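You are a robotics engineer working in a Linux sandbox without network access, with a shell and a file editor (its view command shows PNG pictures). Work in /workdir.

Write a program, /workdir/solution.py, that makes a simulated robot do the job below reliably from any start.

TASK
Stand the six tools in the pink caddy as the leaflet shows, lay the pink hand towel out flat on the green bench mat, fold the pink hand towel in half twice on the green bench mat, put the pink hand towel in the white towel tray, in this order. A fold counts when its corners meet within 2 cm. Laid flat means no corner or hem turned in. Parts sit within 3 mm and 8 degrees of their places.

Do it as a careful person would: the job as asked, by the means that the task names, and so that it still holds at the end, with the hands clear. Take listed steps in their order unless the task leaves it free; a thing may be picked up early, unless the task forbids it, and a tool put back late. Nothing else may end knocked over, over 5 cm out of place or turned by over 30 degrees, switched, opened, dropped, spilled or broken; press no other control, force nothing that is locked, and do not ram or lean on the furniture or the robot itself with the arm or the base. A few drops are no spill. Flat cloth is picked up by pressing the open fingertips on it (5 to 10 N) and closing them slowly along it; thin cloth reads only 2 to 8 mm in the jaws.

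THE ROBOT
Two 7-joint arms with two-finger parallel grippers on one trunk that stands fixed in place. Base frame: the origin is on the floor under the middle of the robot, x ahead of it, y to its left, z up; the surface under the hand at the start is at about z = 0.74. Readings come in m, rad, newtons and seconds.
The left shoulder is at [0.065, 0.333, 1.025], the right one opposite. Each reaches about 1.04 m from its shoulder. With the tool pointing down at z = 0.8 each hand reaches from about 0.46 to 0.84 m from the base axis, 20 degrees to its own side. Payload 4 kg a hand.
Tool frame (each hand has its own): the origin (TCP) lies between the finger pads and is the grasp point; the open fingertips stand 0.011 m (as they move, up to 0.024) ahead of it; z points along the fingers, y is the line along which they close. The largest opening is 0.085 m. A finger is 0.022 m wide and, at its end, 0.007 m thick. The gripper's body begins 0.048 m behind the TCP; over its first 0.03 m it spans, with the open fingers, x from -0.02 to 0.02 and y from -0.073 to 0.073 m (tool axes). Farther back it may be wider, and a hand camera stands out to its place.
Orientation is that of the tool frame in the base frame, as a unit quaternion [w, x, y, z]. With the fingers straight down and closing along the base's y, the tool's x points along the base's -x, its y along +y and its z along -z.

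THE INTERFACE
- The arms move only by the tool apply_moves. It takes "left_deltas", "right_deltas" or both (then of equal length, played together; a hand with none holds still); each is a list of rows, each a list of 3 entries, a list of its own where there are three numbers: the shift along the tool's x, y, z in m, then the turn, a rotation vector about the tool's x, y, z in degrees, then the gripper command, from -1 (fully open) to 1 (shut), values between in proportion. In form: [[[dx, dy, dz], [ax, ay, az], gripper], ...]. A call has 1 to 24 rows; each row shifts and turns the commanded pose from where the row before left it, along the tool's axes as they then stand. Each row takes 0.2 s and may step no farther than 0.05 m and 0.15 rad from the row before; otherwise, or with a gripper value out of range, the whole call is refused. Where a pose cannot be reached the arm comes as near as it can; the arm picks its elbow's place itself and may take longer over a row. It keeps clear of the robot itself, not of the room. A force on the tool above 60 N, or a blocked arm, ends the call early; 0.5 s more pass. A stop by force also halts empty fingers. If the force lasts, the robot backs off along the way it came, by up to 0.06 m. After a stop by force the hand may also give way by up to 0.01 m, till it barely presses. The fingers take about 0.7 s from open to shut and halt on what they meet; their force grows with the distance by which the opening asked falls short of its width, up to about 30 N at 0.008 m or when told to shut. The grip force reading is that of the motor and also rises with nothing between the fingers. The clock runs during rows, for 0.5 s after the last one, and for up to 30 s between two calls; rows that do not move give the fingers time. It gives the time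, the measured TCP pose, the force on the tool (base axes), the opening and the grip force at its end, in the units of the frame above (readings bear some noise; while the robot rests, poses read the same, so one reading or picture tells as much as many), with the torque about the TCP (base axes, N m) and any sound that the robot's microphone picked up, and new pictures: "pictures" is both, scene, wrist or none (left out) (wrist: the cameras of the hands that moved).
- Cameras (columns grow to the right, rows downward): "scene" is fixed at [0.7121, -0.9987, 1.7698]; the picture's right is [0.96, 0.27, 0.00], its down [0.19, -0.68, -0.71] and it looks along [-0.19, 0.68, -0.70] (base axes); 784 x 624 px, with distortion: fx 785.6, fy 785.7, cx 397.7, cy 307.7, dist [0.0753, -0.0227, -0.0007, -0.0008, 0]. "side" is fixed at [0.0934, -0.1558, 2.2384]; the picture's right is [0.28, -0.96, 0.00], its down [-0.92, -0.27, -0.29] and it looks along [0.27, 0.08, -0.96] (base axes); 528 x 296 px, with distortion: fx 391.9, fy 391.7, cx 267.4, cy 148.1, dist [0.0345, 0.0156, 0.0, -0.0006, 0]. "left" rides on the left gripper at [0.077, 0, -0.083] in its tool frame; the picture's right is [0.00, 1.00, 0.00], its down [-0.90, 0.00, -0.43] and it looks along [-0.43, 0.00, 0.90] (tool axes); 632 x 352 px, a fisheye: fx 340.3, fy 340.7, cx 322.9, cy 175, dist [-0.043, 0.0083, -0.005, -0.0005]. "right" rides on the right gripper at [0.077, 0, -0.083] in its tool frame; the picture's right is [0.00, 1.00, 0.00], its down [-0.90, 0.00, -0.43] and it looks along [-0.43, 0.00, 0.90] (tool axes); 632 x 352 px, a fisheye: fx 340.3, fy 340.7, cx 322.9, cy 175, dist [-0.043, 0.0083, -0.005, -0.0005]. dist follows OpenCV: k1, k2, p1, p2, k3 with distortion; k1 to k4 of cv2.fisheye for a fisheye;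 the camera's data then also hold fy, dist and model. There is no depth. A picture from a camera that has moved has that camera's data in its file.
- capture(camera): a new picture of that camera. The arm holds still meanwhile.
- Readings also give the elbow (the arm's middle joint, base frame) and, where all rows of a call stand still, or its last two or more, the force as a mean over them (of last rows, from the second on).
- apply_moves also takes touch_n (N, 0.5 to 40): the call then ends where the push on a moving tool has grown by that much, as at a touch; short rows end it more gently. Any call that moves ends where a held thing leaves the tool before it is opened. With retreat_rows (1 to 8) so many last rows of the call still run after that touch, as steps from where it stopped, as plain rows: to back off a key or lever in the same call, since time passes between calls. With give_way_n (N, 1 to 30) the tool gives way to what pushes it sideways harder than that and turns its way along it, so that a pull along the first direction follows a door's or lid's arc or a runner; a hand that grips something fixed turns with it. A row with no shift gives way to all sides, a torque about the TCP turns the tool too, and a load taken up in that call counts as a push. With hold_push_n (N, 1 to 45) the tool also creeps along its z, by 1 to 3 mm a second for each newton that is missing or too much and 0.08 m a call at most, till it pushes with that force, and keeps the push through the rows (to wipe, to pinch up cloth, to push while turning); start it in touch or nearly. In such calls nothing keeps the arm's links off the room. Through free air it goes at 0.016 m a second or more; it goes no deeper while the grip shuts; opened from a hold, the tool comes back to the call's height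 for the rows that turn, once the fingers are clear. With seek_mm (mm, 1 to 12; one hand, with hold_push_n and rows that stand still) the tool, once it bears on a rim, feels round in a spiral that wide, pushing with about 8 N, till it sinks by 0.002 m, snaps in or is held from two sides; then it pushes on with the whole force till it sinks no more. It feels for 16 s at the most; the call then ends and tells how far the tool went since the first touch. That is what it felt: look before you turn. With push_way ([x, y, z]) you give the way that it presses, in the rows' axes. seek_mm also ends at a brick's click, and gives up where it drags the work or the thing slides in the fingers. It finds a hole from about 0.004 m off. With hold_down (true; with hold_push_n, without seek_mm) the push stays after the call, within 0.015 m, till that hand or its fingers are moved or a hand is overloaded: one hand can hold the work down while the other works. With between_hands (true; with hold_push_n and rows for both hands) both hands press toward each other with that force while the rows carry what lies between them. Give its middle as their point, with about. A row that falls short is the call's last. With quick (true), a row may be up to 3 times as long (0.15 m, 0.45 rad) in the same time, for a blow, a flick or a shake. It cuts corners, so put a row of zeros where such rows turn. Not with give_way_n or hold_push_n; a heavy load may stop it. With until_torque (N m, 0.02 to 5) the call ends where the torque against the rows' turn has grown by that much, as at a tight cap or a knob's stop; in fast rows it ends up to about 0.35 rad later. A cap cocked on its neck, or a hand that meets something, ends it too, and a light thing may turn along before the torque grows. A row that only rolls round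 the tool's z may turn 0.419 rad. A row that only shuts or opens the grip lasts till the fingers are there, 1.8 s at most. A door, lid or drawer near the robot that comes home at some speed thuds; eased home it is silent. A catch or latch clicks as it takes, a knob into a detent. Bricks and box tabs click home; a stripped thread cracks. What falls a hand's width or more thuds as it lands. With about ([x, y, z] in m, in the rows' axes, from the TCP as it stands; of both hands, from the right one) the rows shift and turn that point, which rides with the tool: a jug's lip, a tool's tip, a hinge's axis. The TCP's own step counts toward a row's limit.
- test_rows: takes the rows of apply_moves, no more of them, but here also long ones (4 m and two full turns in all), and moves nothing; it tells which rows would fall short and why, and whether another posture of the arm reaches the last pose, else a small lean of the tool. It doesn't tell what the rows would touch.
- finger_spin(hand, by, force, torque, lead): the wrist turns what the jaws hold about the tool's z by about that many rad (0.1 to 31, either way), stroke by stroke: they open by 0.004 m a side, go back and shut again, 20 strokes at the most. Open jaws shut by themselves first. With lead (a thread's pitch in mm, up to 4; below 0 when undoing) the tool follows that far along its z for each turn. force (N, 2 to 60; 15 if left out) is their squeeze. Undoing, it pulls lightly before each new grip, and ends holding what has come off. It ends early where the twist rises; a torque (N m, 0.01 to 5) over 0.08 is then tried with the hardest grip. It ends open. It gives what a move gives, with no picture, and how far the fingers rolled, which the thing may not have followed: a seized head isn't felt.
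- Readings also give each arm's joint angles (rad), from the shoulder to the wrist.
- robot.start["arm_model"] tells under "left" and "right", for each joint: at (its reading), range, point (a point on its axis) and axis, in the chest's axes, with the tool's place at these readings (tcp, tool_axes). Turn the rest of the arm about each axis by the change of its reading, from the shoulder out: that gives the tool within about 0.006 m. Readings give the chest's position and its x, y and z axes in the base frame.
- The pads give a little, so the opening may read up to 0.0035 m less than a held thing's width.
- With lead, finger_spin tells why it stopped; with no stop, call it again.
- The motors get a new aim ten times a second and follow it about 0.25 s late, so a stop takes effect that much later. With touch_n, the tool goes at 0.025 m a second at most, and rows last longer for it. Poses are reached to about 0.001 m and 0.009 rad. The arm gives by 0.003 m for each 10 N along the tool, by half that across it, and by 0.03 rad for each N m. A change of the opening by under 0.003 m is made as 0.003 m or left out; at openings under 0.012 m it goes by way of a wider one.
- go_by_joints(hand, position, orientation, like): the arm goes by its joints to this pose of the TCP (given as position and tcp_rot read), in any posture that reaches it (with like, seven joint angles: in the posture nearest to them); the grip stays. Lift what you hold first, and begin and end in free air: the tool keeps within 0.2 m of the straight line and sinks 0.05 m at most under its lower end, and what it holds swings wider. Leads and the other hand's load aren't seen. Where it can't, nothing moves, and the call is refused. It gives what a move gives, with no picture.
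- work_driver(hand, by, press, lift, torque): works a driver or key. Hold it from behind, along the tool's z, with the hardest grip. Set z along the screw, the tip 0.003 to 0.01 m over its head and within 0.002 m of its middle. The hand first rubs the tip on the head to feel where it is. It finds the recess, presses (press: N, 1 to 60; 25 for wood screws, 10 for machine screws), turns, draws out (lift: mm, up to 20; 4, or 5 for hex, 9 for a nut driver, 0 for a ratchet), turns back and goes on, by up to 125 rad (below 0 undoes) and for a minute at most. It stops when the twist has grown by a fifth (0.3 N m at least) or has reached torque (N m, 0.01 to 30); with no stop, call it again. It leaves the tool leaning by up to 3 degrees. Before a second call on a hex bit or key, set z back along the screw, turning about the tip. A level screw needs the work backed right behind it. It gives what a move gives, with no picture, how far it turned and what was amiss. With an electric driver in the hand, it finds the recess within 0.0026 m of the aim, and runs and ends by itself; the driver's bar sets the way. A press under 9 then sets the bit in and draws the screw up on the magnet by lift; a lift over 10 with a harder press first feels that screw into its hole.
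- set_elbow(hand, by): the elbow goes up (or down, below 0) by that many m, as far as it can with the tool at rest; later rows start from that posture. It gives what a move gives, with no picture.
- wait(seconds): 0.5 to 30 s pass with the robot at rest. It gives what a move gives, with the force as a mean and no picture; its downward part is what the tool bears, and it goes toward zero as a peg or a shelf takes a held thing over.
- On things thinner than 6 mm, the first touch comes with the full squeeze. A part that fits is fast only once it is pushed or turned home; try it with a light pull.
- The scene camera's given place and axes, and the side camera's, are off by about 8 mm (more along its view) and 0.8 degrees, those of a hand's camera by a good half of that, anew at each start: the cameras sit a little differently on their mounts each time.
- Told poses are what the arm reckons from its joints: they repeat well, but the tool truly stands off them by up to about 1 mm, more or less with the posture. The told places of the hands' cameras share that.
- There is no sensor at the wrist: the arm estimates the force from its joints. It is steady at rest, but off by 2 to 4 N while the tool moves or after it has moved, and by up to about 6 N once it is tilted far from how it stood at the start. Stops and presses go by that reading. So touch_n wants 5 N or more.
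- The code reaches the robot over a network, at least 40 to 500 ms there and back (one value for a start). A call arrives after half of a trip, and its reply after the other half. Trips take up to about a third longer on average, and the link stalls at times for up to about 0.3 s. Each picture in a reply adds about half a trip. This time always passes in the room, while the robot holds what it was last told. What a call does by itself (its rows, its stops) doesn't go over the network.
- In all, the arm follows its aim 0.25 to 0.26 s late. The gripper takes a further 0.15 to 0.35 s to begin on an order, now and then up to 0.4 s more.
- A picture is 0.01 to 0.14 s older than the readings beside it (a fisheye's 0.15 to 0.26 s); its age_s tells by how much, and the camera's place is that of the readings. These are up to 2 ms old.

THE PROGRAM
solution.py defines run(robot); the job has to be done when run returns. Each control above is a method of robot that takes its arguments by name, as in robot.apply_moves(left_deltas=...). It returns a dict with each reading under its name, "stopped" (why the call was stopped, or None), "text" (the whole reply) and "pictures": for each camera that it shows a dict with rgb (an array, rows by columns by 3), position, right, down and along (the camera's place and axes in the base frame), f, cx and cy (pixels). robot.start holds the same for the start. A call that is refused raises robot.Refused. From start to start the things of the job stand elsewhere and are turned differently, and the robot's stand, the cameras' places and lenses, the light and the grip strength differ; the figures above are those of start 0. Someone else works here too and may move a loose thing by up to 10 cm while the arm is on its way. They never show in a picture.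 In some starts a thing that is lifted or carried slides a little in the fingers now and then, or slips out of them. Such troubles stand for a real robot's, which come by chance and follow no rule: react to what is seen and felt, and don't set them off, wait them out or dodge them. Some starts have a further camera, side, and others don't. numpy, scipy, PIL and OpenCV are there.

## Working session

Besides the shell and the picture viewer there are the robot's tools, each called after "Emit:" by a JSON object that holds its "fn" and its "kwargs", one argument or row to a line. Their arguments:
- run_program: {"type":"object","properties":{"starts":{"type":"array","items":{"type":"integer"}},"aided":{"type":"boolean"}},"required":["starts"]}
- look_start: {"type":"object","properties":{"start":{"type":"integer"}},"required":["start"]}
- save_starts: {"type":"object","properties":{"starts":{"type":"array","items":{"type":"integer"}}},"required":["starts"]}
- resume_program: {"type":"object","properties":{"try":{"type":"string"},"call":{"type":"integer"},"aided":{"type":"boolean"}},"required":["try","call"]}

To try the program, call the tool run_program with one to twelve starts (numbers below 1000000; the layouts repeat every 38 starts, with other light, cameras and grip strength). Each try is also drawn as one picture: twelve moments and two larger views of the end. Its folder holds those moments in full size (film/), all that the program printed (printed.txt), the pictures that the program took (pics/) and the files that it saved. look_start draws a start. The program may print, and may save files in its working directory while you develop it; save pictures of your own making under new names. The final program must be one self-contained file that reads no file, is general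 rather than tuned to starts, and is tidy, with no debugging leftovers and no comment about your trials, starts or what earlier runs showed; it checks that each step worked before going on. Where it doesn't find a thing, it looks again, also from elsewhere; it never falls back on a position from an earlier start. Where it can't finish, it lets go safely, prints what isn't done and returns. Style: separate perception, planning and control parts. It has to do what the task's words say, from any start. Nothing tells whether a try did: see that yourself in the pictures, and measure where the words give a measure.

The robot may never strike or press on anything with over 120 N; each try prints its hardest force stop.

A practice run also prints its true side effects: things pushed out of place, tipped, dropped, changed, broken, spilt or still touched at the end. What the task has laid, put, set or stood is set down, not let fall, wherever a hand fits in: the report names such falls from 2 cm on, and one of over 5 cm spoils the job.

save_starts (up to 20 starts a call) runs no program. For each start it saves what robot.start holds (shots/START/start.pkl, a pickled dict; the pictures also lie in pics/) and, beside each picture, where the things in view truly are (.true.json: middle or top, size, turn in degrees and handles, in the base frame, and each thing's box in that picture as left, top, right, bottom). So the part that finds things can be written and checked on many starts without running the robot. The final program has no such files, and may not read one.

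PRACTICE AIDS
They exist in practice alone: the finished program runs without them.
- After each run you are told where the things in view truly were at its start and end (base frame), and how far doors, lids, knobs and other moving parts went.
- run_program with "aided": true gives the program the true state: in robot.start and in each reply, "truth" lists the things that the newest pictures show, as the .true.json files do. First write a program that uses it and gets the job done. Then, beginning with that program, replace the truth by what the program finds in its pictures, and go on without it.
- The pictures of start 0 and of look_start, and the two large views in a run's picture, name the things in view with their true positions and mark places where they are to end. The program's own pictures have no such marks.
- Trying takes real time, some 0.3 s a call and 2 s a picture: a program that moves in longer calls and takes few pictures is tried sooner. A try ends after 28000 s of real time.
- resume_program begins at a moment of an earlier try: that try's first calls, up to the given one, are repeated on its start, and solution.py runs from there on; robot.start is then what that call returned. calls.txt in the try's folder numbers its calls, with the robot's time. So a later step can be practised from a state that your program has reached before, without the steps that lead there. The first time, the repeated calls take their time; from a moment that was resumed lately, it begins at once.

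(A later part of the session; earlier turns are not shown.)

View /workdir/runs/070_start203/film.png

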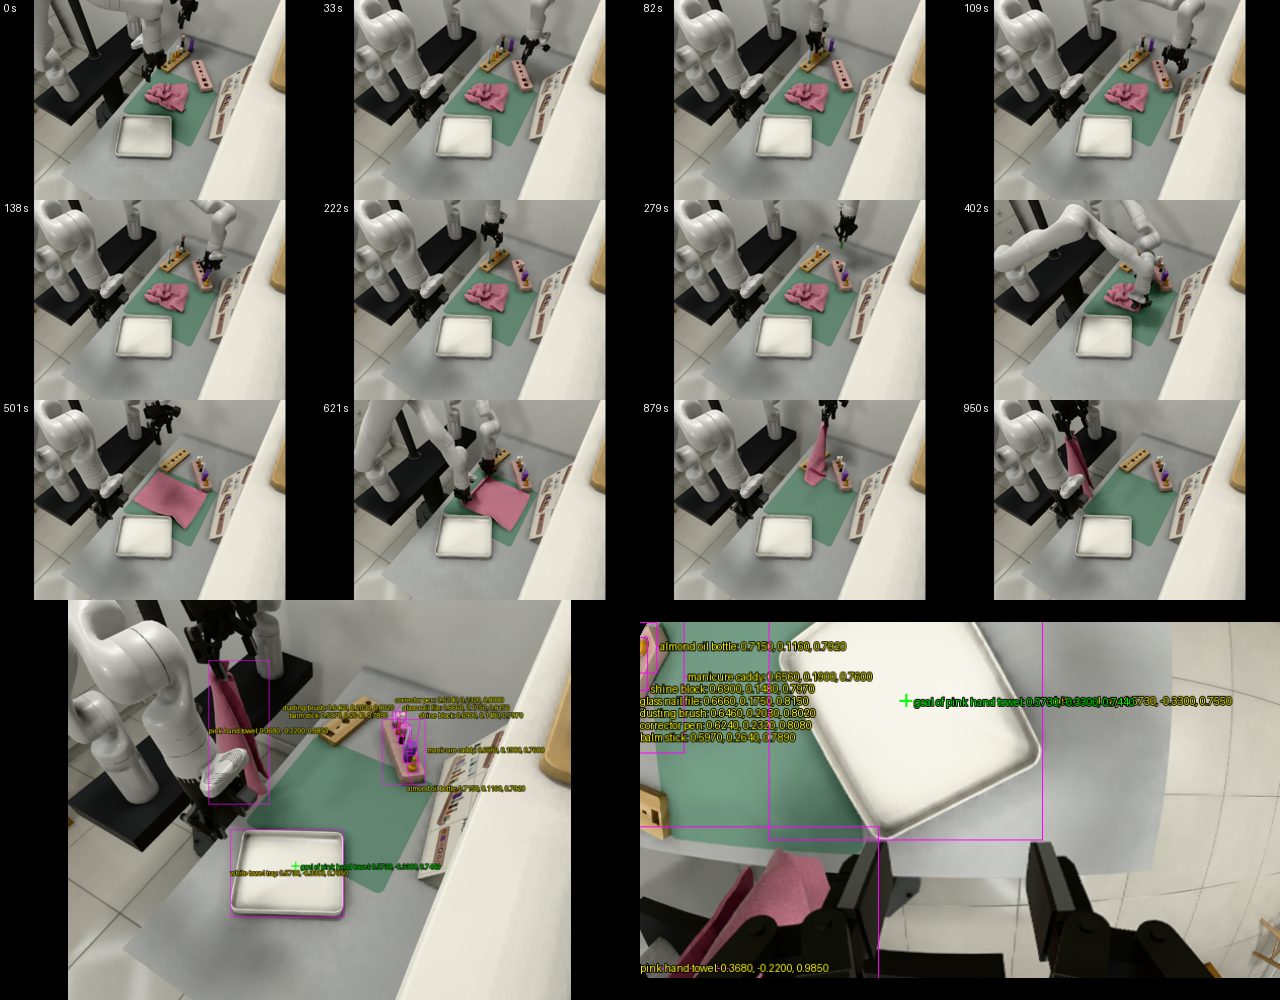

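```bash
cd /workdir && n=$(grep -n "CARRY" runs/070_start203/log.txt | sed -n 3p | cut -d: -f1); sed -n "$((n-3)),$((n+62))p" runs/070_start203/log.txt | cut -c1-330; cat dev/film.py
```

```text
 500.7   950   #182 capture left
 500.7   950 TOWEL look [[395, 99, 744], [385, -179, 744], [733, -197, 750], [748, 78, 753]] sides [278, 349, 275, 354] diag [449, 445] open 1.0 top 0.773
 500.7   950 SHEET [[390, -180], [739, -191], [757, 77], [399, 99]] sides [350. 268. 358. 279.] dent 8.5 blunt [3. 2. 4. 1.] area 0.973
 500.7   956 CARRY right [ 0.7036 -0.1705  0.7634] yaw 87 cost 0.0 left [0.7171 0.0451 0.7634] yaw 50 cost 3.0 way -3 kind L1
 508.9   962   #183 apply 1  | l [0.5137, -0.045, 1.1369] e=[ 0.   0.  -0.4] [0.1 0.1 0. ] F=[1.5, 1.0, -0.4] w=0.0503 gf=0.1 | r [0.505, -0.3999, 1.0397] e=[ 0.   0.1 -0.3] [-0.1  0.2 -0.1] F=[0.6, -1.4, -1.7] w=0.05 gf=0.0  
 518.1   972   #184 go_by   | l [0.69, 0.1372, 0.9311] e=[-0.   0.2  0.1] [ 0.1  0.  -0.2] F=[1.2, -0.5, -0.8] w=0.0503 gf=0.0  
 524.7   979   #185 go_by   | r [0.7034, -0.2503, 0.9314] e=[-0.2  0.2  0.4] [0. 0. 0.] F=[2.7, -1.5, -0.3] w=0.05 gf=0.1  
 527.2   982   #186 apply 7  | l [0.7172, 0.0454, 0.8236] e=[0.1 0.3 0.2] [-0.   0.1 -0.2] F=[1.6, 0.4, -1.6] w=0.0503 gf=0.0 | r [0.7038, -0.1709, 0.824] e=[ 0.2 -0.4  0.6] [ 0.2 -0.   0. ] F=[2.0, -0.2, -0.7] w=0.05 gf=0.1  
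 528.7   985   #187 apply 3  | l [0.7169, 0.0454, 0.7767] e=[-0.2  0.3 -0.7] [-0.   0.1 -0.2] F=[2.0, 0.8, 0.4] w=0.0503 gf=0.0 | r [0.7036, -0.1707, 0.7776] e=[ 0.  -0.2  0.2] [ 0.2 -0.   0. ] F=[0.5, 0.9, -0.6] w=0.05 gf=0.0  
 530.6   990   #188 apply 5 {'touch_n': 10} | l [0.7178, 0.045, 0.7648] e=[0. 0. 0.] [0. 0. 0.] F=[1.2, 1.1, 3.8] w=0.0503 gf=0.5 | r [0.7042, -0.1705, 0.7647] e=[0.6 0.  3.3] [ 0.2 -0.   0. ] F=[-0.2, 1.0, 5.0] w=0.0503 gf=0.9  
 532.5   996   #189 apply 5 {'hold_push_n': 8} | l [0.718, 0.0448, 0.7644] e=[ 0.2 -0.2 -0.4] [ 0.  -0.1  0. ] F=[1.3, 1.2, 7.3] w=0.0503 gf=1.4 | r [0.7042, -0.1705, 0.7643] e=[0.6 0.  2.9] [ 0.2 -0.1  0. ] F=[-0.6, 1.1, 8.2] w=0.0503 gf=0.6  
 537.1  1011   #190 apply 5 {'hold_push_n': 8} | l [0.7195, 0.0427, 0.7677] e=[0. 0. 0.] [0. 0. 0.] F=[1.8, -2.0, 7.1] w=0.0037 gf=39.2 | r [0.7042, -0.1687, 0.7676] e=[0. 0. 0.] [0. 0. 0.] F=[1.3, 1.6, 7.2] w=0.0044 gf=41.7  
 539.0  1019   #191 apply 5  | l [0.7174, 0.0435, 0.7686] e=[0. 0. 0.] [0. 0. 0.] F=[1.8, -3.1, 0.6] w=0.0037 gf=38.8 | r [0.7035, -0.1694, 0.7698] e=[0. 0. 0.] [0. 0. 0.] F=[1.5, 2.1, 1.1] w=0.0044 gf=42.0  
 544.8  1050   #192 apply 24  | l [0.2988, 0.0934, 1.084] e=[ 0.5  2.  -2. ] [-0.3  0.1  0.1] F=[1.7, -0.9, -0.9] w=0.0037 gf=38.3 | r [0.2886, -0.1264, 1.0882] e=[ 1.6 -2.1  2.2] [ 0.   0.2 -0.2] F=[2.0, 1.5, -1.3] w=0.0044 gf=41.4  
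 546.5  1059   #193 apply 5 {'touch_n': 5} | l [0.2986, 0.0963, 1.0848] e=[0. 0. 0.] [0. 0. 0.] F=[1.2, -3.5, -1.0] w=0.0037 gf=38.0 | r [0.2889, -0.1297, 1.0879] e=[0. 0. 0.] [0. 0. 0.] F=[2.3, 4.1, -1.7] w=0.0044 gf=42.3 stopped in row 4 (right hand): the force on the tool changed 
 552.2  1093   #194 apply 24  | l [0.6469, 0.0787, 0.7895] e=[0. 0. 0.] [0. 0. 0.] F=[0.6, -2.9, 0.3] w=0.0037 gf=38.3 | r [0.632, -0.1461, 0.7883] e=[-1.4 -1.6 -0.7] [-0.2  0.1  0.3] F=[-0.7, 1.2, -1.6] w=0.0044 gf=41.6  
 553.4  1101   #195 apply 1  | l [0.647, 0.0792, 0.7763] e=[0. 0. 0.] [0. 0. 0.] F=[0.7, -1.9, 2.3] w=0.0037 gf=38.6 | r [0.6322, -0.1456, 0.7732] e=[-1.2 -1.1  0.2] [-0.1  0.1  0.2] F=[0.4, 1.9, 0.4] w=0.0044 gf=42.0  
 555.3  1113   #196 apply 4 {'touch_n': 7} | l [0.6471, 0.0791, 0.7712] e=[0. 0. 0.] [0. 0. 0.] F=[1.5, -0.5, 1.5] w=0.0031 gf=38.4 | r [0.6327, -0.1455, 0.7686] e=[0. 0. 0.] [0. 0. 0.] F=[1.7, 1.1, 1.8] w=0.0044 gf=41.9 stopped in row 4 (right hand): the force on the tool changed 
 558.1  1127   #197 apply 9 {'hold_push_n': 6} | l [0.6643, 0.0637, 0.7637] e=[0. 0. 0.] [0. 0. 0.] F=[0.7, 0.8, 4.5] w=0.0558 gf=0.9 | r [0.6565, -0.1486, 0.7632] e=[0. 0. 0.] [0. 0. 0.] F=[2.6, -1.4, 3.2] w=0.0551 gf=1.4  
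 560.3  1135   #198 apply 5 {'hold_push_n': 6} | l [0.6885, 0.0616, 0.7635] e=[-0.8 -0.8 -0.2] [ 0.2  0.2 -0. ] F=[-0.8, -0.3, 4.8] w=0.0558 gf=1.4 | r [0.682, -0.1497, 0.7632] e=[0.5 0.2 0. ] [-0.  -0.2 -0. ] F=[0.2, 0.6, 6.5] w=0.0558 gf=1.3  
 562.1  1140   #199 apply 4  | l [0.6887, 0.0618, 0.8195] e=[0. 0. 0.] [0. 0. 0.] F=[1.5, -0.5, -1.2] w=0.0551 gf=0.1 | r [0.6814, -0.1496, 0.819] e=[0. 0. 0.] [0. 0. 0.] F=[2.2, -0.4, -1.0] w=0.0551 gf=0.1  
 564.5  1144   #200 apply 7  | l [0.6895, 0.1418, 0.9311] e=[0.8 0.  0.1] [0. 0. 0.] F=[1.3, 0.9, -0.6] w=0.0551 gf=0.0 | r [0.6821, -0.2299, 0.9315] e=[ 0.7 -0.3  0.5] [0. 0. 0.] F=[2.1, 1.3, -1.8] w=0.0551 gf=0.0  
 571.2  1153   #201 go_by   | r [0.5047, -0.4, 1.0401] e=[-0.3  0.   0.1] [ 0.1 -0.1  0.2] F=[0.2, -1.1, -3.0] w=0.0551 gf=0.0  
 572.8  1155   #202 apply 1  | l [0.6895, 0.1415, 0.9309] e=[ 0.8 -0.3 -0.1] [0. 0. 0.] F=[1.4, 1.0, -1.3] w=0.0853 gf=0.0  
 582.1  1167   #203 go_by   | l [0.5136, -0.0455, 1.1376] e=[-0.1 -0.5  0.3] [0.2 0.1 0.3] F=[1.5, 0.5, -1.0] w=0.0853 gf=0.0  
 582.1  1169   #204 capture left
 582.1  1169 TOWEL look [[367, 118, 744], [352, -161, 744], [707, -172, 743], [717, 66, 746]] sides [279, 355, 238, 354] diag [447, 430] open 0.98 top 0.763
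 582.1  1169 SHEET [[351, -159], [711, -170], [711, 90], [366, 118]] sides [360. 261. 347. 278.] dent 13.0 blunt [ 5.  4. 17.  4.] area 0.952
 582.1  1170 CARRY left [0.4021 0.0981 0.7634] yaw -97 cost 0.0 right [ 0.391  -0.1427  0.7634] yaw -91 cost 0.0 way 177 kind L1
 585.7  1174   #205 apply 1  | l [0.5136, -0.0454, 1.1376] e=[-0.1 -0.4  0.3] [-0.1  0.3  0.1] F=[1.8, 0.5, -1.4] w=0.0503 gf=0.0 | r [0.5048, -0.4, 1.04] e=[-0.2  0.   0. ] [ 0.1 -0.1  0.2] F=[0.2, 0.0, -2.4] w=0.05 gf=0.1  
 590.0  1181   #206 go_by   | l [0.4023, 0.1781, 0.931] e=[ 0.2 -0.   0. ] [ 0.   0.  -0.2] F=[0.6, 0.0, -1.1] w=0.0503 gf=0.0  
 594.2  1186   #207 go_by   | r [0.3905, -0.2231, 0.9312] e=[-0.5 -0.4  0.2] [-0.1  0.1  0.1] F=[2.0, -0.4, 0.0] w=0.05 gf=0.0  
 596.7  1190   #208 apply 7  | l [0.402, 0.0979, 0.8228] e=[-0.1 -0.2 -0.6] [ 0.1  0.1 -0.2] F=[2.0, 1.1, -1.1] w=0.0503 gf=0.1 | r [0.3914, -0.1425, 0.8232] e=[ 0.4  0.2 -0.2] [0.  0.  0.1] F=[1.8, 0.6, -2.0] w=0.05 gf=0.1  
 598.3  1192   #209 apply 3  | l [0.4016, 0.0982, 0.777] e=[-0.5  0.1 -0.4] [ 0.1  0.1 -0.2] F=[1.4, 1.0, -0.1] w=0.0503 gf=0.1 | r [0.3911, -0.1427, 0.7777] e=[ 0.1 -0.   0.3] [0.  0.  0.1] F=[2.4, 2.9, 0.0] w=0.05 gf=0.0  
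 600.2  1197   #210 apply 5 {'touch_n': 10} | l [0.4023, 0.0977, 0.7643] e=[ 0.2 -0.4  2.9] [-0.  -0.2 -0.2] F=[-0.1, 1.1, 7.3] w=0.0503 gf=1.3 | r [0.3912, -0.1426, 0.7642] e=[0.2 0.1 2.8] [-0.1  0.1  0.1] F=[1.6, -0.1, 5.4] w=0.0503 gf=0.9  
 602.1  1204   #211 apply 5 {'hold_push_n': 8} | l [0.4024, 0.0977, 0.7641] e=[ 0.3 -0.4  2.7] [-0.  -0.2 -0.2] F=[-0.5, 1.1, 8.5] w=0.0507 gf=1.2 | r [0.3913, -0.1426, 0.7639] e=[0.3 0.1 2.5] [-0.1  0.1  0.1] F=[1.0, -0.3, 7.6] w=0.0503 gf=1.2  
 605.9  1224   #212 apply 5 {'hold_push_n': 8} | l [0.403, 0.0969, 0.7695] e=[0. 0. 0.] [0. 0. 0.] F=[3.1, -2.8, 10.4] w=0.0112 gf=42.2 | r [0.3909, -0.1417, 0.7674] e=[0. 0. 0.] [0. 0. 0.] F=[-2.5, 1.4, 8.4] w=0.0044 gf=41.1  
 608.0  1244   #213 apply 5  | l [0.4028, 0.0981, 0.7738] e=[0. 0. 0.] [0. 0. 0.] F=[4.5, -1.9, 1.2] w=0.0109 gf=41.1 | r [0.3915, -0.1425, 0.7719] e=[ 0.6 -0.8 -3.5] [0. 0. 0.] F=[-1.8, 2.2, -0.3] w=0.0041 gf=41.9  
 613.5  1297   #214 apply 23  | l [0.7896, 0.0645, 1.0805] e=[ 0.7  0.9 -2.3] [-0.  -0.3 -0.1] F=[-1.5, -1.8, -2.8] w=0.0092 gf=39.6 | r [0.7773, -0.1791, 1.0768] e=[0. 0. 0.] [0. 0. 0.] F=[2.3, 1.4, -2.4] w=0.0041 gf=41.7  
 614.8  1312   #215 apply 2 {'touch_n': 5} | l [0.7885, 0.0671, 1.0802] e=[-0.6 -1.  -2.6] [ 0.6 -0.2 -0.1] F=[-0.7, 1.0, -3.6] w=0.0088 gf=36.3 | r [0.7761, -0.1805, 1.0834] e=[0.1 1.1 0.6] [ 0.2  0.1 -0.1] F=[1.9, 0.1, -0.4] w=0.0041 gf=41.7  
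 620.5  1358   #216 apply 24  | l [0.4735, 0.0845, 0.7735] e=[-1.1 -0.7  0.5] [ 0.2 -0.2  0.4] F=[0.3, -1.1, 2.6] w=0.0082 gf=32.8 | r [0.461, -0.1626, 0.7727] e=[-0.5  1.9 -0.3] [-0.6  0.2  0.2] F=[1.6, 1.4, -0.8] w=0.0041 gf=42.2  
 622.2  1366   #217 apply 4 {'touch_n': 7} | l [0.4738, 0.0837, 0.7725] e=[0. 0. 0.] [0. 0. 0.] F=[0.9, -1.4, 2.6] w=0.0082 gf=32.4 | r [0.462, -0.1621, 0.7689] e=[0. 0. 0.] [0. 0. 0.] F=[2.4, 0.6, 0.3] w=0.0041 gf=41.4 stopped in row 4 (left hand): the force on the tool changed  
 625.0  1378   #218 apply 9 {'hold_push_n': 6} | l [0.4487, 0.086, 0.7653] e=[0. 0. 0.] [0. 0. 0.] F=[1.7, 0.3, 3.1] w=0.0558 gf=0.8 | r [0.4376, -0.1609, 0.7631] e=[0. 0. 0.] [0. 0. 0.] F=[3.3, 1.0, 4.1] w=0.0551 gf=1.1  
 626.9  1385   #219 apply 5 {'hold_push_n': 6} | l [0.4254, 0.0873, 0.7638] e=[ 1.7 -0.  -1.5] [-0.5 -0.1  0. ] F=[3.5, -1.1, 5.5] w=0.0561 gf=1.8 | r [0.4142, -0.1593, 0.7626] e=[ 1.6  0.3 -0.5] [-0.3  0.2  0. ] F=[4.8, 0.6, 6.8] w=0.0558 gf=2.2  
 628.4  1390   #220 apply 3  | l [0.4237, 0.0878, 0.8217] e=[-0.   0.5 -3.6] [ 0.1  0.1 -0. ] F=[1.3, 0.7, -0.8] w=0.0558 gf=0.0 | r [0.4117, -0.1603, 0.8204] e=[-0.9 -0.7 -2.7] [ 0.3 -0.  -0. ] F=[3.4, -1.1, -1.4] w=0.0551 gf=0.0  
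 631.0  1398   #221 apply 7  | l [0.424, 0.1676, 0.9278] e=[ 0.3  0.3 -3.2] [ 0.1  0.1 -0. ] F=[1.2, -0.3, -0.5] w=0.0551 gf=0.1 | r [0.4133, -0.2408, 0.9275] e=[0. 0. 0.] [0. 0. 0.] F=[0.3, 0.8, -1.1] w=0.0551 gf=0.0  
 635.3  1411   #222 go_by   | r [0.5044, -0.4, 1.0401] e=[-0.6  0.   0.1] [-0.1  0.2 -0.1] F=[1.1, -2.2, -2.1] w=0.0551 gf=0.1  
 637.1  1417   #223 apply 1  | l [0.424, 0.1672, 0.9274] e=[ 0.3 -0.1 -3.6] [ 0.1  0.1 -0. ] F=[1.1, -0.3, -0.5] w=0.0853 gf=0.1  
 641.4  1431   #224 go_by   | l [0.5137, -0.0454, 1.1374] e=[ 0.  -0.4  0.1] [ 0.   0.1 -0.1] F=[1.4, 0.4, -0.5] w=0.0853 gf=0.0  
 641.4  1434   #225 capture left
 644.3  1442   #226 go_by   | l [0.3893, -0.1414, 1.1872] e=[-0.   0.2 -0.1] [-0.1  0.1 -0.1] F=[2.7, 0.5, -1.6] w=0.0853 gf=0.0  
 644.3  1444   #227 capture left
 644.3  1445 TOWEL look [[389, -154, 1188], [385, -174, 945], [391, -248, 780], [325, -93, 896]] sides [244, 181, 205, 305] diag [419, 112] open 0.15 top 1.193
 644.3  1445 SHEET [[327, -212], [327, -302], [354, -302], [414, -234]] sides [90. 27. 91. 90.] dent 11.0 blunt [ 1.  0.  4. 21.] area 0.048
 644.3  1445 CARRY right [ 0.3621 -0.2646  0.7634] yaw 139 cost 4.9 way -3 kind L1
 647.0  1451   #228 apply 1  | r [0.5045, -0.4001, 1.0401] e=[-0.5 -0.1  0.1] [-0.1  0.2 -0.2] F=[1.4, -2.3, -2.4] w=0.05 gf=0.0  
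 650.6  1463   #229 go_by   | l [0.5049, 0.2607, 1.0397] e=[-0.1  0.7 -0.3] [-0.2 -0.1 -0.1] F=[1.1, 0.6, -1.3] w=0.0853 gf=0.0  
 655.0  1476   #230 go_by   | r [0.362, -0.2646, 0.931] e=[-0.1  0.   0. ] [-0.   0.3 -0.3] F=[3.5, 1.1, -0.3] w=0.05 gf=0.1  
 657.2  1484   #231 apply 5  | r [0.3622, -0.2646, 0.8235] e=[0.1 0.  0.1] [-0.1  0.   0.1] F=[2.6, 0.4, 1.0] w=0.05 gf=0.0  
 658.7  1488   #232 apply 3  | r [0.3615, -0.2643, 0.7776] e=[-0.6  0.3  0.2] [-0.2  0.1  0.2] F=[4.0, 1.1, -1.0] w=0.05 gf=0.0  
 660.8  1494   #233 apply 5 {'touch_n': 10} | r [0.3621, -0.2641, 0.7617] e=[-0.   0.5  0.3] [-0.1  0.   0.2] F=[1.6, -0.2, -2.5] w=0.05 gf=0.0  
 662.8  1500   #234 apply 5 {'hold_push_n': 8} | r [0.3625, -0.2641, 0.761] e=[ 0.4  0.5 -0.4] [-0.1  0.1  0.2] F=[1.0, -0.1, 8.2] w=0.0503 gf=1.2  
 671.0  1526   #235 apply 5 {'hold_push_n': 8} | r [0.3619, -0.2652, 0.7638] e=[-0.2 -0.6  2.4] [0.1 0.1 0.1] F=[-0.6, 0.2, 8.6] w=0.0 gf=33.6  
 672.4  1530   #236 apply 5  | r [0.3624, -0.2642, 0.7691] e=[0. 0. 0.] [0. 0. 0.] F=[1.0, 1.4, -2.7] w=0.0 gf=33.8 stopped in row 4 (right hand): the held thing left the tool; 
 674.3  1536   #237 apply 5  | r [0.3622, -0.2642, 0.7771] e=[-0.2  0.   0. ] [0. 0. 0.] F=[0.9, 0.0, -1.1] w=0.0 gf=34.0  
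 676.4  1542   #238 apply 2  | r [0.362, -0.2642, 0.777] e=[-0.4  0.  -0.1] [0. 0. 0.] F=[1.0, -0.1, -1.1] w=0.0503 gf=0.0  

_glide = Rig.glide; _FILM = [False]
def _g(rig, paths, *a, **k):
    n = len(next(iter(paths.values())))
    if n == 5 and _FILM[0]: _towel("hang")
    r = _glide(rig, paths, *a, **k)
    if n == 4 and _FILM[0]: _towel("laid")
    return r
Rig.glide = _g
def _cf(job, holds, lay, *a): _FILM[0] = 1
def _cf0(r, job, holds, lay, *a): _FILM[0] = 0
_wrap(TowelJob, "turn_over", _cf0, _cf)
```

```bash
cd /workdir; wc -l src/*; cat src/e_towel.py
```

```text
   120 src/a_core.py
   265 src/b_model.py
     1 src/b_model0.py
   103 src/c_cam.py
   195 src/c_find.py
   173 src/c_fit.py
   198 src/c_towel.py
   506 src/d_cloth.py
    99 src/d_kin.py
   271 src/d_plan.py
   187 src/e_rig.py
   284 src/e_tools.py
   321 src/e_towel.py
    17 src/f_run.py
  2740 total


# ---------------------------------------------------------------- the towel


class TowelJob:
    """Spreads the towel, folds it twice and puts it in the tray."""

    def __init__(self, bench):
        self.bench, self.rig, self.things = bench, bench.rig, bench.things
        self.view, self.place, self.ways, self.second_way = None, None, [], None
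        self.steps_done, self.beginnings = 0, 0

    def arounds(self):
        return {hand: Surroundings(self.rig.arms[hand], self.things) for hand in HANDS}

    @property
    def top(self):
        """The height at which the towel's outline lies."""
        return BENCH_Z + (1, 2, 4)[len(self.ways)] * CLOTH

    def look(self, target=None, eye="left"):
        """The towel as it lies, seen from above."""
        if target is None:
            target = self.things[MAT].p[:2] if self.place is None else self.place[0]
        self.bench.park(other(eye))
        views = []
        for yaw, height in ((180, 0.5), (180, 0.55), (90, 0.5), (270, 0.5)):
            view = self.bench.look_at(eye, target, yaw, height, 8)
            if view is None:
                continue
            views.append(view)
            outline = towel_outline([view], self.things[MAT], self.top)
            if outline is not None:
                if seen_whole(outline, view):
                    self.view = view
                    return Sheet(outline)
                target = (outline.min(axis=0) + outline.max(axis=0)) / 2
        outline = towel_outline(views, self.things[MAT], self.top) if views else None
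        if outline is None:
            raise Setback("the towel was not found")
        self.view = views[-1]
        return Sheet(outline)

    def find_tray(self):
        """Finds the tray in the last view, or else by further looks."""
        mat = self.things[MAT]
        targets = [(mat.p + [0, -0.25, 0], yaw) for yaw in (180, 90, 270)]
        self.things[TRAY] = find_tray(self.view, mat) or self.bench.search(
            "left", lambda view: find_tray(view, mat), targets, "tray")

    def holding(self, hands):
        return [hand for hand in hands if self.rig.width(hand) > 0.0015]

    def pinch(self, poses):
        """Presses the open fingertips on the cloth and closes them along it. False if they were halted."""
        rig = self.rig
        rig.glide({hand: [pose.raised(0.014)] for hand, pose in poses.items()}, step=0.02)
        rig.glide({hand: [pose.raised(-0.002)] for hand, pose in poses.items()}, step=0.004, touch_n=10)
        rig.set_fingers(poses, None, rows=5, rest=0, hold_push_n=8)
        if not rig.set_fingers(poses, 0.0, rows=5, rest=0, hold_push_n=8):
            return False
        for _ in range(2):
            if self.shift(dict.fromkeys(poses, 0.008 * UP), step=0.004, rest=2):
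                break
        return True

    def approach(self, poses, opening, height=HOVER):
        """Brings the open hands over these poses; two of them come the last part together, each from its side."""
        bench, arms = self.bench, self.rig.arms
        self.rig.set_fingers(poses, opening, rest=0)
        bench.park(other(min(poses)))
        for hand in sorted(poses):
            bench.travel(hand, (aside if len(poses) == 2 else above)(arms[hand], poses[hand]))
        self.rig.glide({hand: [above(arms[hand], pose), pose.raised(height)] for hand, pose in poses.items()})

    def take_hold(self, holds):
        """Pinches the towel with each of the hands; one that gets nothing tries again. True if all hold it."""
        rig, opening, empty = self.rig, opening_of(holds), list(holds)
        for attempt in range(2):
            if attempt:
                rig.set_fingers(empty, opening)
            if not self.pinch({hand: holds[hand].pose for hand in empty}):
                break
            empty = [hand for hand in holds if hand not in self.holding(holds)]
            if not empty:
                return True
        rig.glide({hand: [hold.pose.raised(0.008)] for hand, hold in holds.items()}, step=0.01)
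        rig.set_fingers(holds, opening, rows=3)
        self.lift_off(holds)
        return False

    def shift(self, shifts, opening=None, **manner):
        goals = {hand: [self.rig.aims[hand].shifted(by)] for hand, by in shifts.items()}
        return self.rig.glide(goals, opening, **manner)

    def follow(self, paths, **manner):
        """Takes the hands along the paths; where cloth slides from the fingers, they go on from there."""
        rig, first = self.rig, min(paths)
        for _ in range(4):
            if rig.glide(paths, **manner) or not rig.has_slipped():
                return
            passed = np.argmin([rig.pose(first).distance(pose) for pose in paths[first]])
            paths = {hand: path[passed:] for hand, path in paths.items()}

    def lift_off(self, hands):
        """Takes the hands up from the cloth; two of them then part."""
        rig = self.rig
        rig.glide({hand: [rig.arms[hand].within_reach(rig.aims[hand].raised(HOVER))] for hand in hands}, step=0.02)
        if len(hands) == 2:
            rig.glide({hand: [place(rig.arms[hand], rig.aims[hand]) for place in (above, aside)] for hand in hands})

    def let_go(self, holds, lay):
        """Wipes the pinched pleat out as the fingers open, or else tips it forward."""
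        moves = {hand: lay.leaving(hold.end, hold.pinch.opening) for hand, hold in holds.items()}
        first, second, openings = ({hand: move[k] for hand, move in moves.items()} for k in range(3))
        if lay.wipes:
            self.shift(dict.fromkeys(holds, -0.012 * UP), step=0.004, touch_n=7)
            self.shift(first, max(openings.values()), rows=8, rest=1, hold_push_n=6)
            self.shift(second, step=0.006, hold_push_n=6)
        else:
            self.rig.set_fingers(holds, max(openings.values()), rows=2, rest=2)
            self.shift(first, step=0.008)
            self.shift(second, step=0.008)
            if isinstance(lay, Stowing):
                self.rig.set_fingers(holds, FULL_OPENING, rest=3)
        self.lift_off(holds)

    def carry(self, holds, lay):
        """Pinches the towel, lifts it, draws it taut and lays it. Gives the thickness that each hand held."""
        rig = self.rig
        self.approach(poses_of(holds), opening_of(holds))
        if not self.take_hold(holds):
            return {}
        widths = {hand: rig.width(hand) for hand in holds}
        points = [hold.pose.to_world(UP * fingertip_reach(0.0)) for hold in holds.values()]
        span = min(np.linalg.norm(points[0] - points[-1]), lay.span)
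        self.follow({hand: hold.lifting(lay, span) for hand, hold in holds.items()}, step=0.025, rest=1)
        if lay.span > span + 0.002 and len(self.holding(holds)) == 2:
            if rig.glide({hand: hold.laying(lay, lay.span)[:1] for hand, hold in holds.items()}, step=0.004, touch_n=5):
                span = lay.span
            else:
                tips = [rig.pose(hand).to_world(UP * fingertip_reach(0.0)) for hand in HANDS]
                span = np.linalg.norm(tips[0] - tips[1]) - 0.006
        self.follow({hand: hold.laying(lay, span) for hand, hold in holds.items()}, step=0.025)
        self.let_go(holds, lay)
        return widths

    def corner_offset(self, hand, corner, way, lay, side, height):
        """How far from its expected place the hand's camera shows a corner at the end that faces the way."""
        return corner_offset(self.rig.look(hand), corner, direction(way), side * direction(lay.way + 90),
                             lay.fold.inset, BENCH_Z + height)

    def turn_over(self, holds, lay):
        """Pinches an edge, carries it over and brushes its hem open; each hand aims by its own camera.

        False if the edge was not where it had been, or could not be gripped.
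        """
        rig = self.rig
        self.approach(poses_of(holds), opening_of(holds), 0.105)
        for hand, hold in holds.items():
            side, fold = hold.pinch.side, lay.fold
            corner = hold.pinch.point - fold.hem * direction(lay.way) + side * fold.inset * direction(lay.way + 90)
            offset = self.corner_offset(hand, corner, lay.way + 180, lay, side, fold.thickness)
            if offset is None:
                self.lift_off(holds)
                return False
            hold.pose, lay.starts[side] = hold.pose.shifted(at_height(offset, 0.0)), lay.starts[side] + offset
        if not self.take_hold(holds):
            return False
        self.follow({hand: hold.laying(lay, lay.span)[:5] for hand, hold in holds.items()}, step=0.018, rest=1)
        for hand, hold in holds.items():
            side = hold.pinch.side
            offset = self.corner_offset(hand, lay.goals[side], lay.way, lay, side, lay.fold.layers * CLOTH)
            if offset is not None:
                lay.goals[side] = lay.goals[side] + offset
        self.follow({hand: hold.laying(lay, lay.span)[5:] for hand, hold in holds.items()}, step=0.018)
        self.let_go(holds, lay)
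        return True

    def calibrate(self):
        """Finds how the right hand's camera sits, from views of the mat from three sides."""
        self.bench.park("left")
        views = self.bench.look_round("right", self.things[MAT].p + [-0.07, -0.05, 0], (0, -90, 180), 0.3)
        if len(views) > 1:
            self.rig.mount_errors["right"] = calibrate(views, self.things, [MAT])[0]

    def lies_flat(self, sheet, wavy):
        return (sheet.is_flat(wavy) and off_footprint(MAT, self.things[MAT], sheet.outline).max() < 0.012
                and not has_flap(self.view, sheet, self.top))

    def spread(self, sheet, anew=False):
        """Takes the towel by one edge after the other till it lies flat on the mat; anew, at least once.

        Where it is folded, only its top layer is taken. Where a carry has changed nothing, one hand lifts
        the corner that was the thinner in the grip.
        """
        idle, facing, self.steps_done = 0, heading(sum(map(direction, self.ways))) if self.ways else 0.0, 0
        for carries in range(14):
            if (carries or not anew) and self.lies_flat(sheet, wavy=carries > 2):
                self.ways, self.steps_done = [], 1
                return sheet
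            wish = (self.arounds(), sheet.outline, self.place, facing, 2 ** len(self.ways))
            plan = len(self.ways) < 2 and idle < 1 and plan_spreading(*wish) or plan_drawing_out(*wish)
            if plan is None:
                raise Setback("the towel cannot be gripped where it lies")
            (holds, lay), self.ways = plan, []
            widths = self.carry(holds, lay)
            before, sheet = sheet, self.look()
            unchanged = len(widths) == 2 and abs(sheet.share - before.share) < 0.04
            idle = idle + (0.26 if sheet.share > 0.94 else 1.0) if unchanged else 0
            facing = lay.way + (45 * holds[min(widths, key=widths.get)].pinch.side if idle >= 1 else 180)
        raise Setback("the towel does not lie flat")

    def fold_once(self, sheet):
        """Folds the flat towel. Gives it as it then lies."""
        for fold in FIRST_FOLDS[:1] + FIRST_FOLDS:
            plan = plan_folding(self.arounds(), sheet, fold)
            if plan is None:
                raise Setback("the towel cannot be folded where it lies")
            (holds, lay), self.second_way = plan
            if self.turn_over(holds, lay):
                self.ways = [lay.way]
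                return self.look()
            sheet = self.spread(self.look())
        raise Setback("the towel's hem could not be gripped")

    def fold_again(self, sheet):
        """Folds the once folded towel. Gives it as it then lies."""
        plans = (plan_second_fold(self.arounds(), sheet, self.ways[0], self.second_way + turn) for turn in (0, 180))
        plan = next(filter(None, plans), None)
        if plan is None:
            raise Setback("the towel cannot be folded a second time where it lies")
        if not self.turn_over(*plan):
            raise Setback("the folded towel's edge could not be gripped")
        self.ways.append(plan[1].way)
        return self.look()

    def corners_meet(self, sheet):
        """Whether the folds are good; a doubtful measure passes only once the towel has been folded anew twice."""
        if not self.ways or not sheet.is_folded(len(self.ways)):
            return False
        limit = FOLD_TOLERANCE - (0.0035 if self.beginnings < 3 else 0.0)
        return len(self.ways) == 1 or corner_spread(self.view, sheet, *self.ways[::-1], self.top) < limit

    def slide(self, hand, path):
        """Presses the open fingertips on the folded towel and moves it along the path."""
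        rig = self.rig
        self.approach({hand: path[0]}, FULL_OPENING)
        rig.glide({hand: [path[0].raised(0.022)]}, step=0.02)
        rig.glide({hand: [path[0].raised(-0.004)]}, step=0.004, touch_n=8)
        sunk = path[0].p[2] - rig.aims[hand].p[2]
        self.follow({hand: [pose.raised(-sunk) for pose in path[1:]]}, step=0.012, hold_push_n=6)
        turn = rig.pose(hand).yaw - path[0].yaw
        self.ways = [way + turn for way in self.ways]
        self.lift_off([hand])

    def stow(self, sheet, lined_up):
        """Slides the folded towel before the tray or, once it is lined up, draws it in. Gives it as it then lies."""
        tray = self.things[TRAY]
        plan = plan_stowing(self.arounds(), sheet, self.ways[1], tray) if lined_up else None
        if plan:
            self.carry(*plan)
            return self.look(tray.p[:2], "right" if tray.p[1] < -0.15 else "left")
        slide = plan_lining_up(self.arounds(), sheet, *self.ways, tray, self.place[0])
        if slide is None:
            raise Setback("the folded towel cannot be brought to the tray")
        self.slide(*slide)
        return self.look((slide[1][-1].p[:2] + tray.p[:2]) / 2)

    def advance(self, sheet, anew):
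        """Does the step that the towel's state calls for. Gives the towel as it then lies."""
        if anew or not self.corners_meet(sheet) or has_flap(self.view, sheet, self.top):
            self.beginnings += 1
            if self.beginnings > 4:
                raise GivenUp("the towel's corners do not come together")
            return self.fold_once(self.spread(sheet, anew))
        if len(self.ways) == 1:
            return self.fold_again(sheet)
        lined_up, self.steps_done = self.steps_done == 2, 2
        return self.stow(sheet, lined_up)

    def is_stowed(self, sheet):
        if len(self.ways) < 2:
            return False
        self.find_tray()
        return off_footprint(TRAY, self.things[TRAY], sheet.outline).max() < 0 and self.corners_meet(sheet)

    def put_back(self):
        """Lowers what is still pinched to the bench and lets go of it."""
        rig = self.rig
        hands = [hand for hand in HANDS if rig.grips(hand)]
        if hands:
            self.shift({hand: (BENCH_Z + 0.035 - rig.pose(hand).p[2]) * UP for hand in hands}, step=0.01, touch_n=8)
            rig.set_fingers(hands, PINCH_OPENING, rows=3)
            self.lift_off(hands)

    def undone(self):
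        return ["laying the towel out flat", "folding it twice", "putting it in the tray"][self.steps_done:]

    def run(self):
        """Goes step by step. A step that fails is tried twice more, and then the towel is spread anew."""
        for shape in [shape for shape in self.things if shape.name == "towel"]:
            del self.things[shape]
        self.calibrate()
        sheet, failures = self.look(), 0
        self.things[MAT] = find_mat([self.view]) or self.things[MAT]
        self.find_tray()
        self.place = plan_spread_place(self.things)
        for _ in range(24):
            try:
                sheet, failures = self.advance(sheet or self.look(), failures > 2), 0
                if self.is_stowed(sheet):
                    self.steps_done = 3
                    return
            except GivenUp:
                raise
            except Setback:
                sheet, failures = None, failures + 1
                self.put_back()
        raise Setback("the towel did not get into the tray")
```

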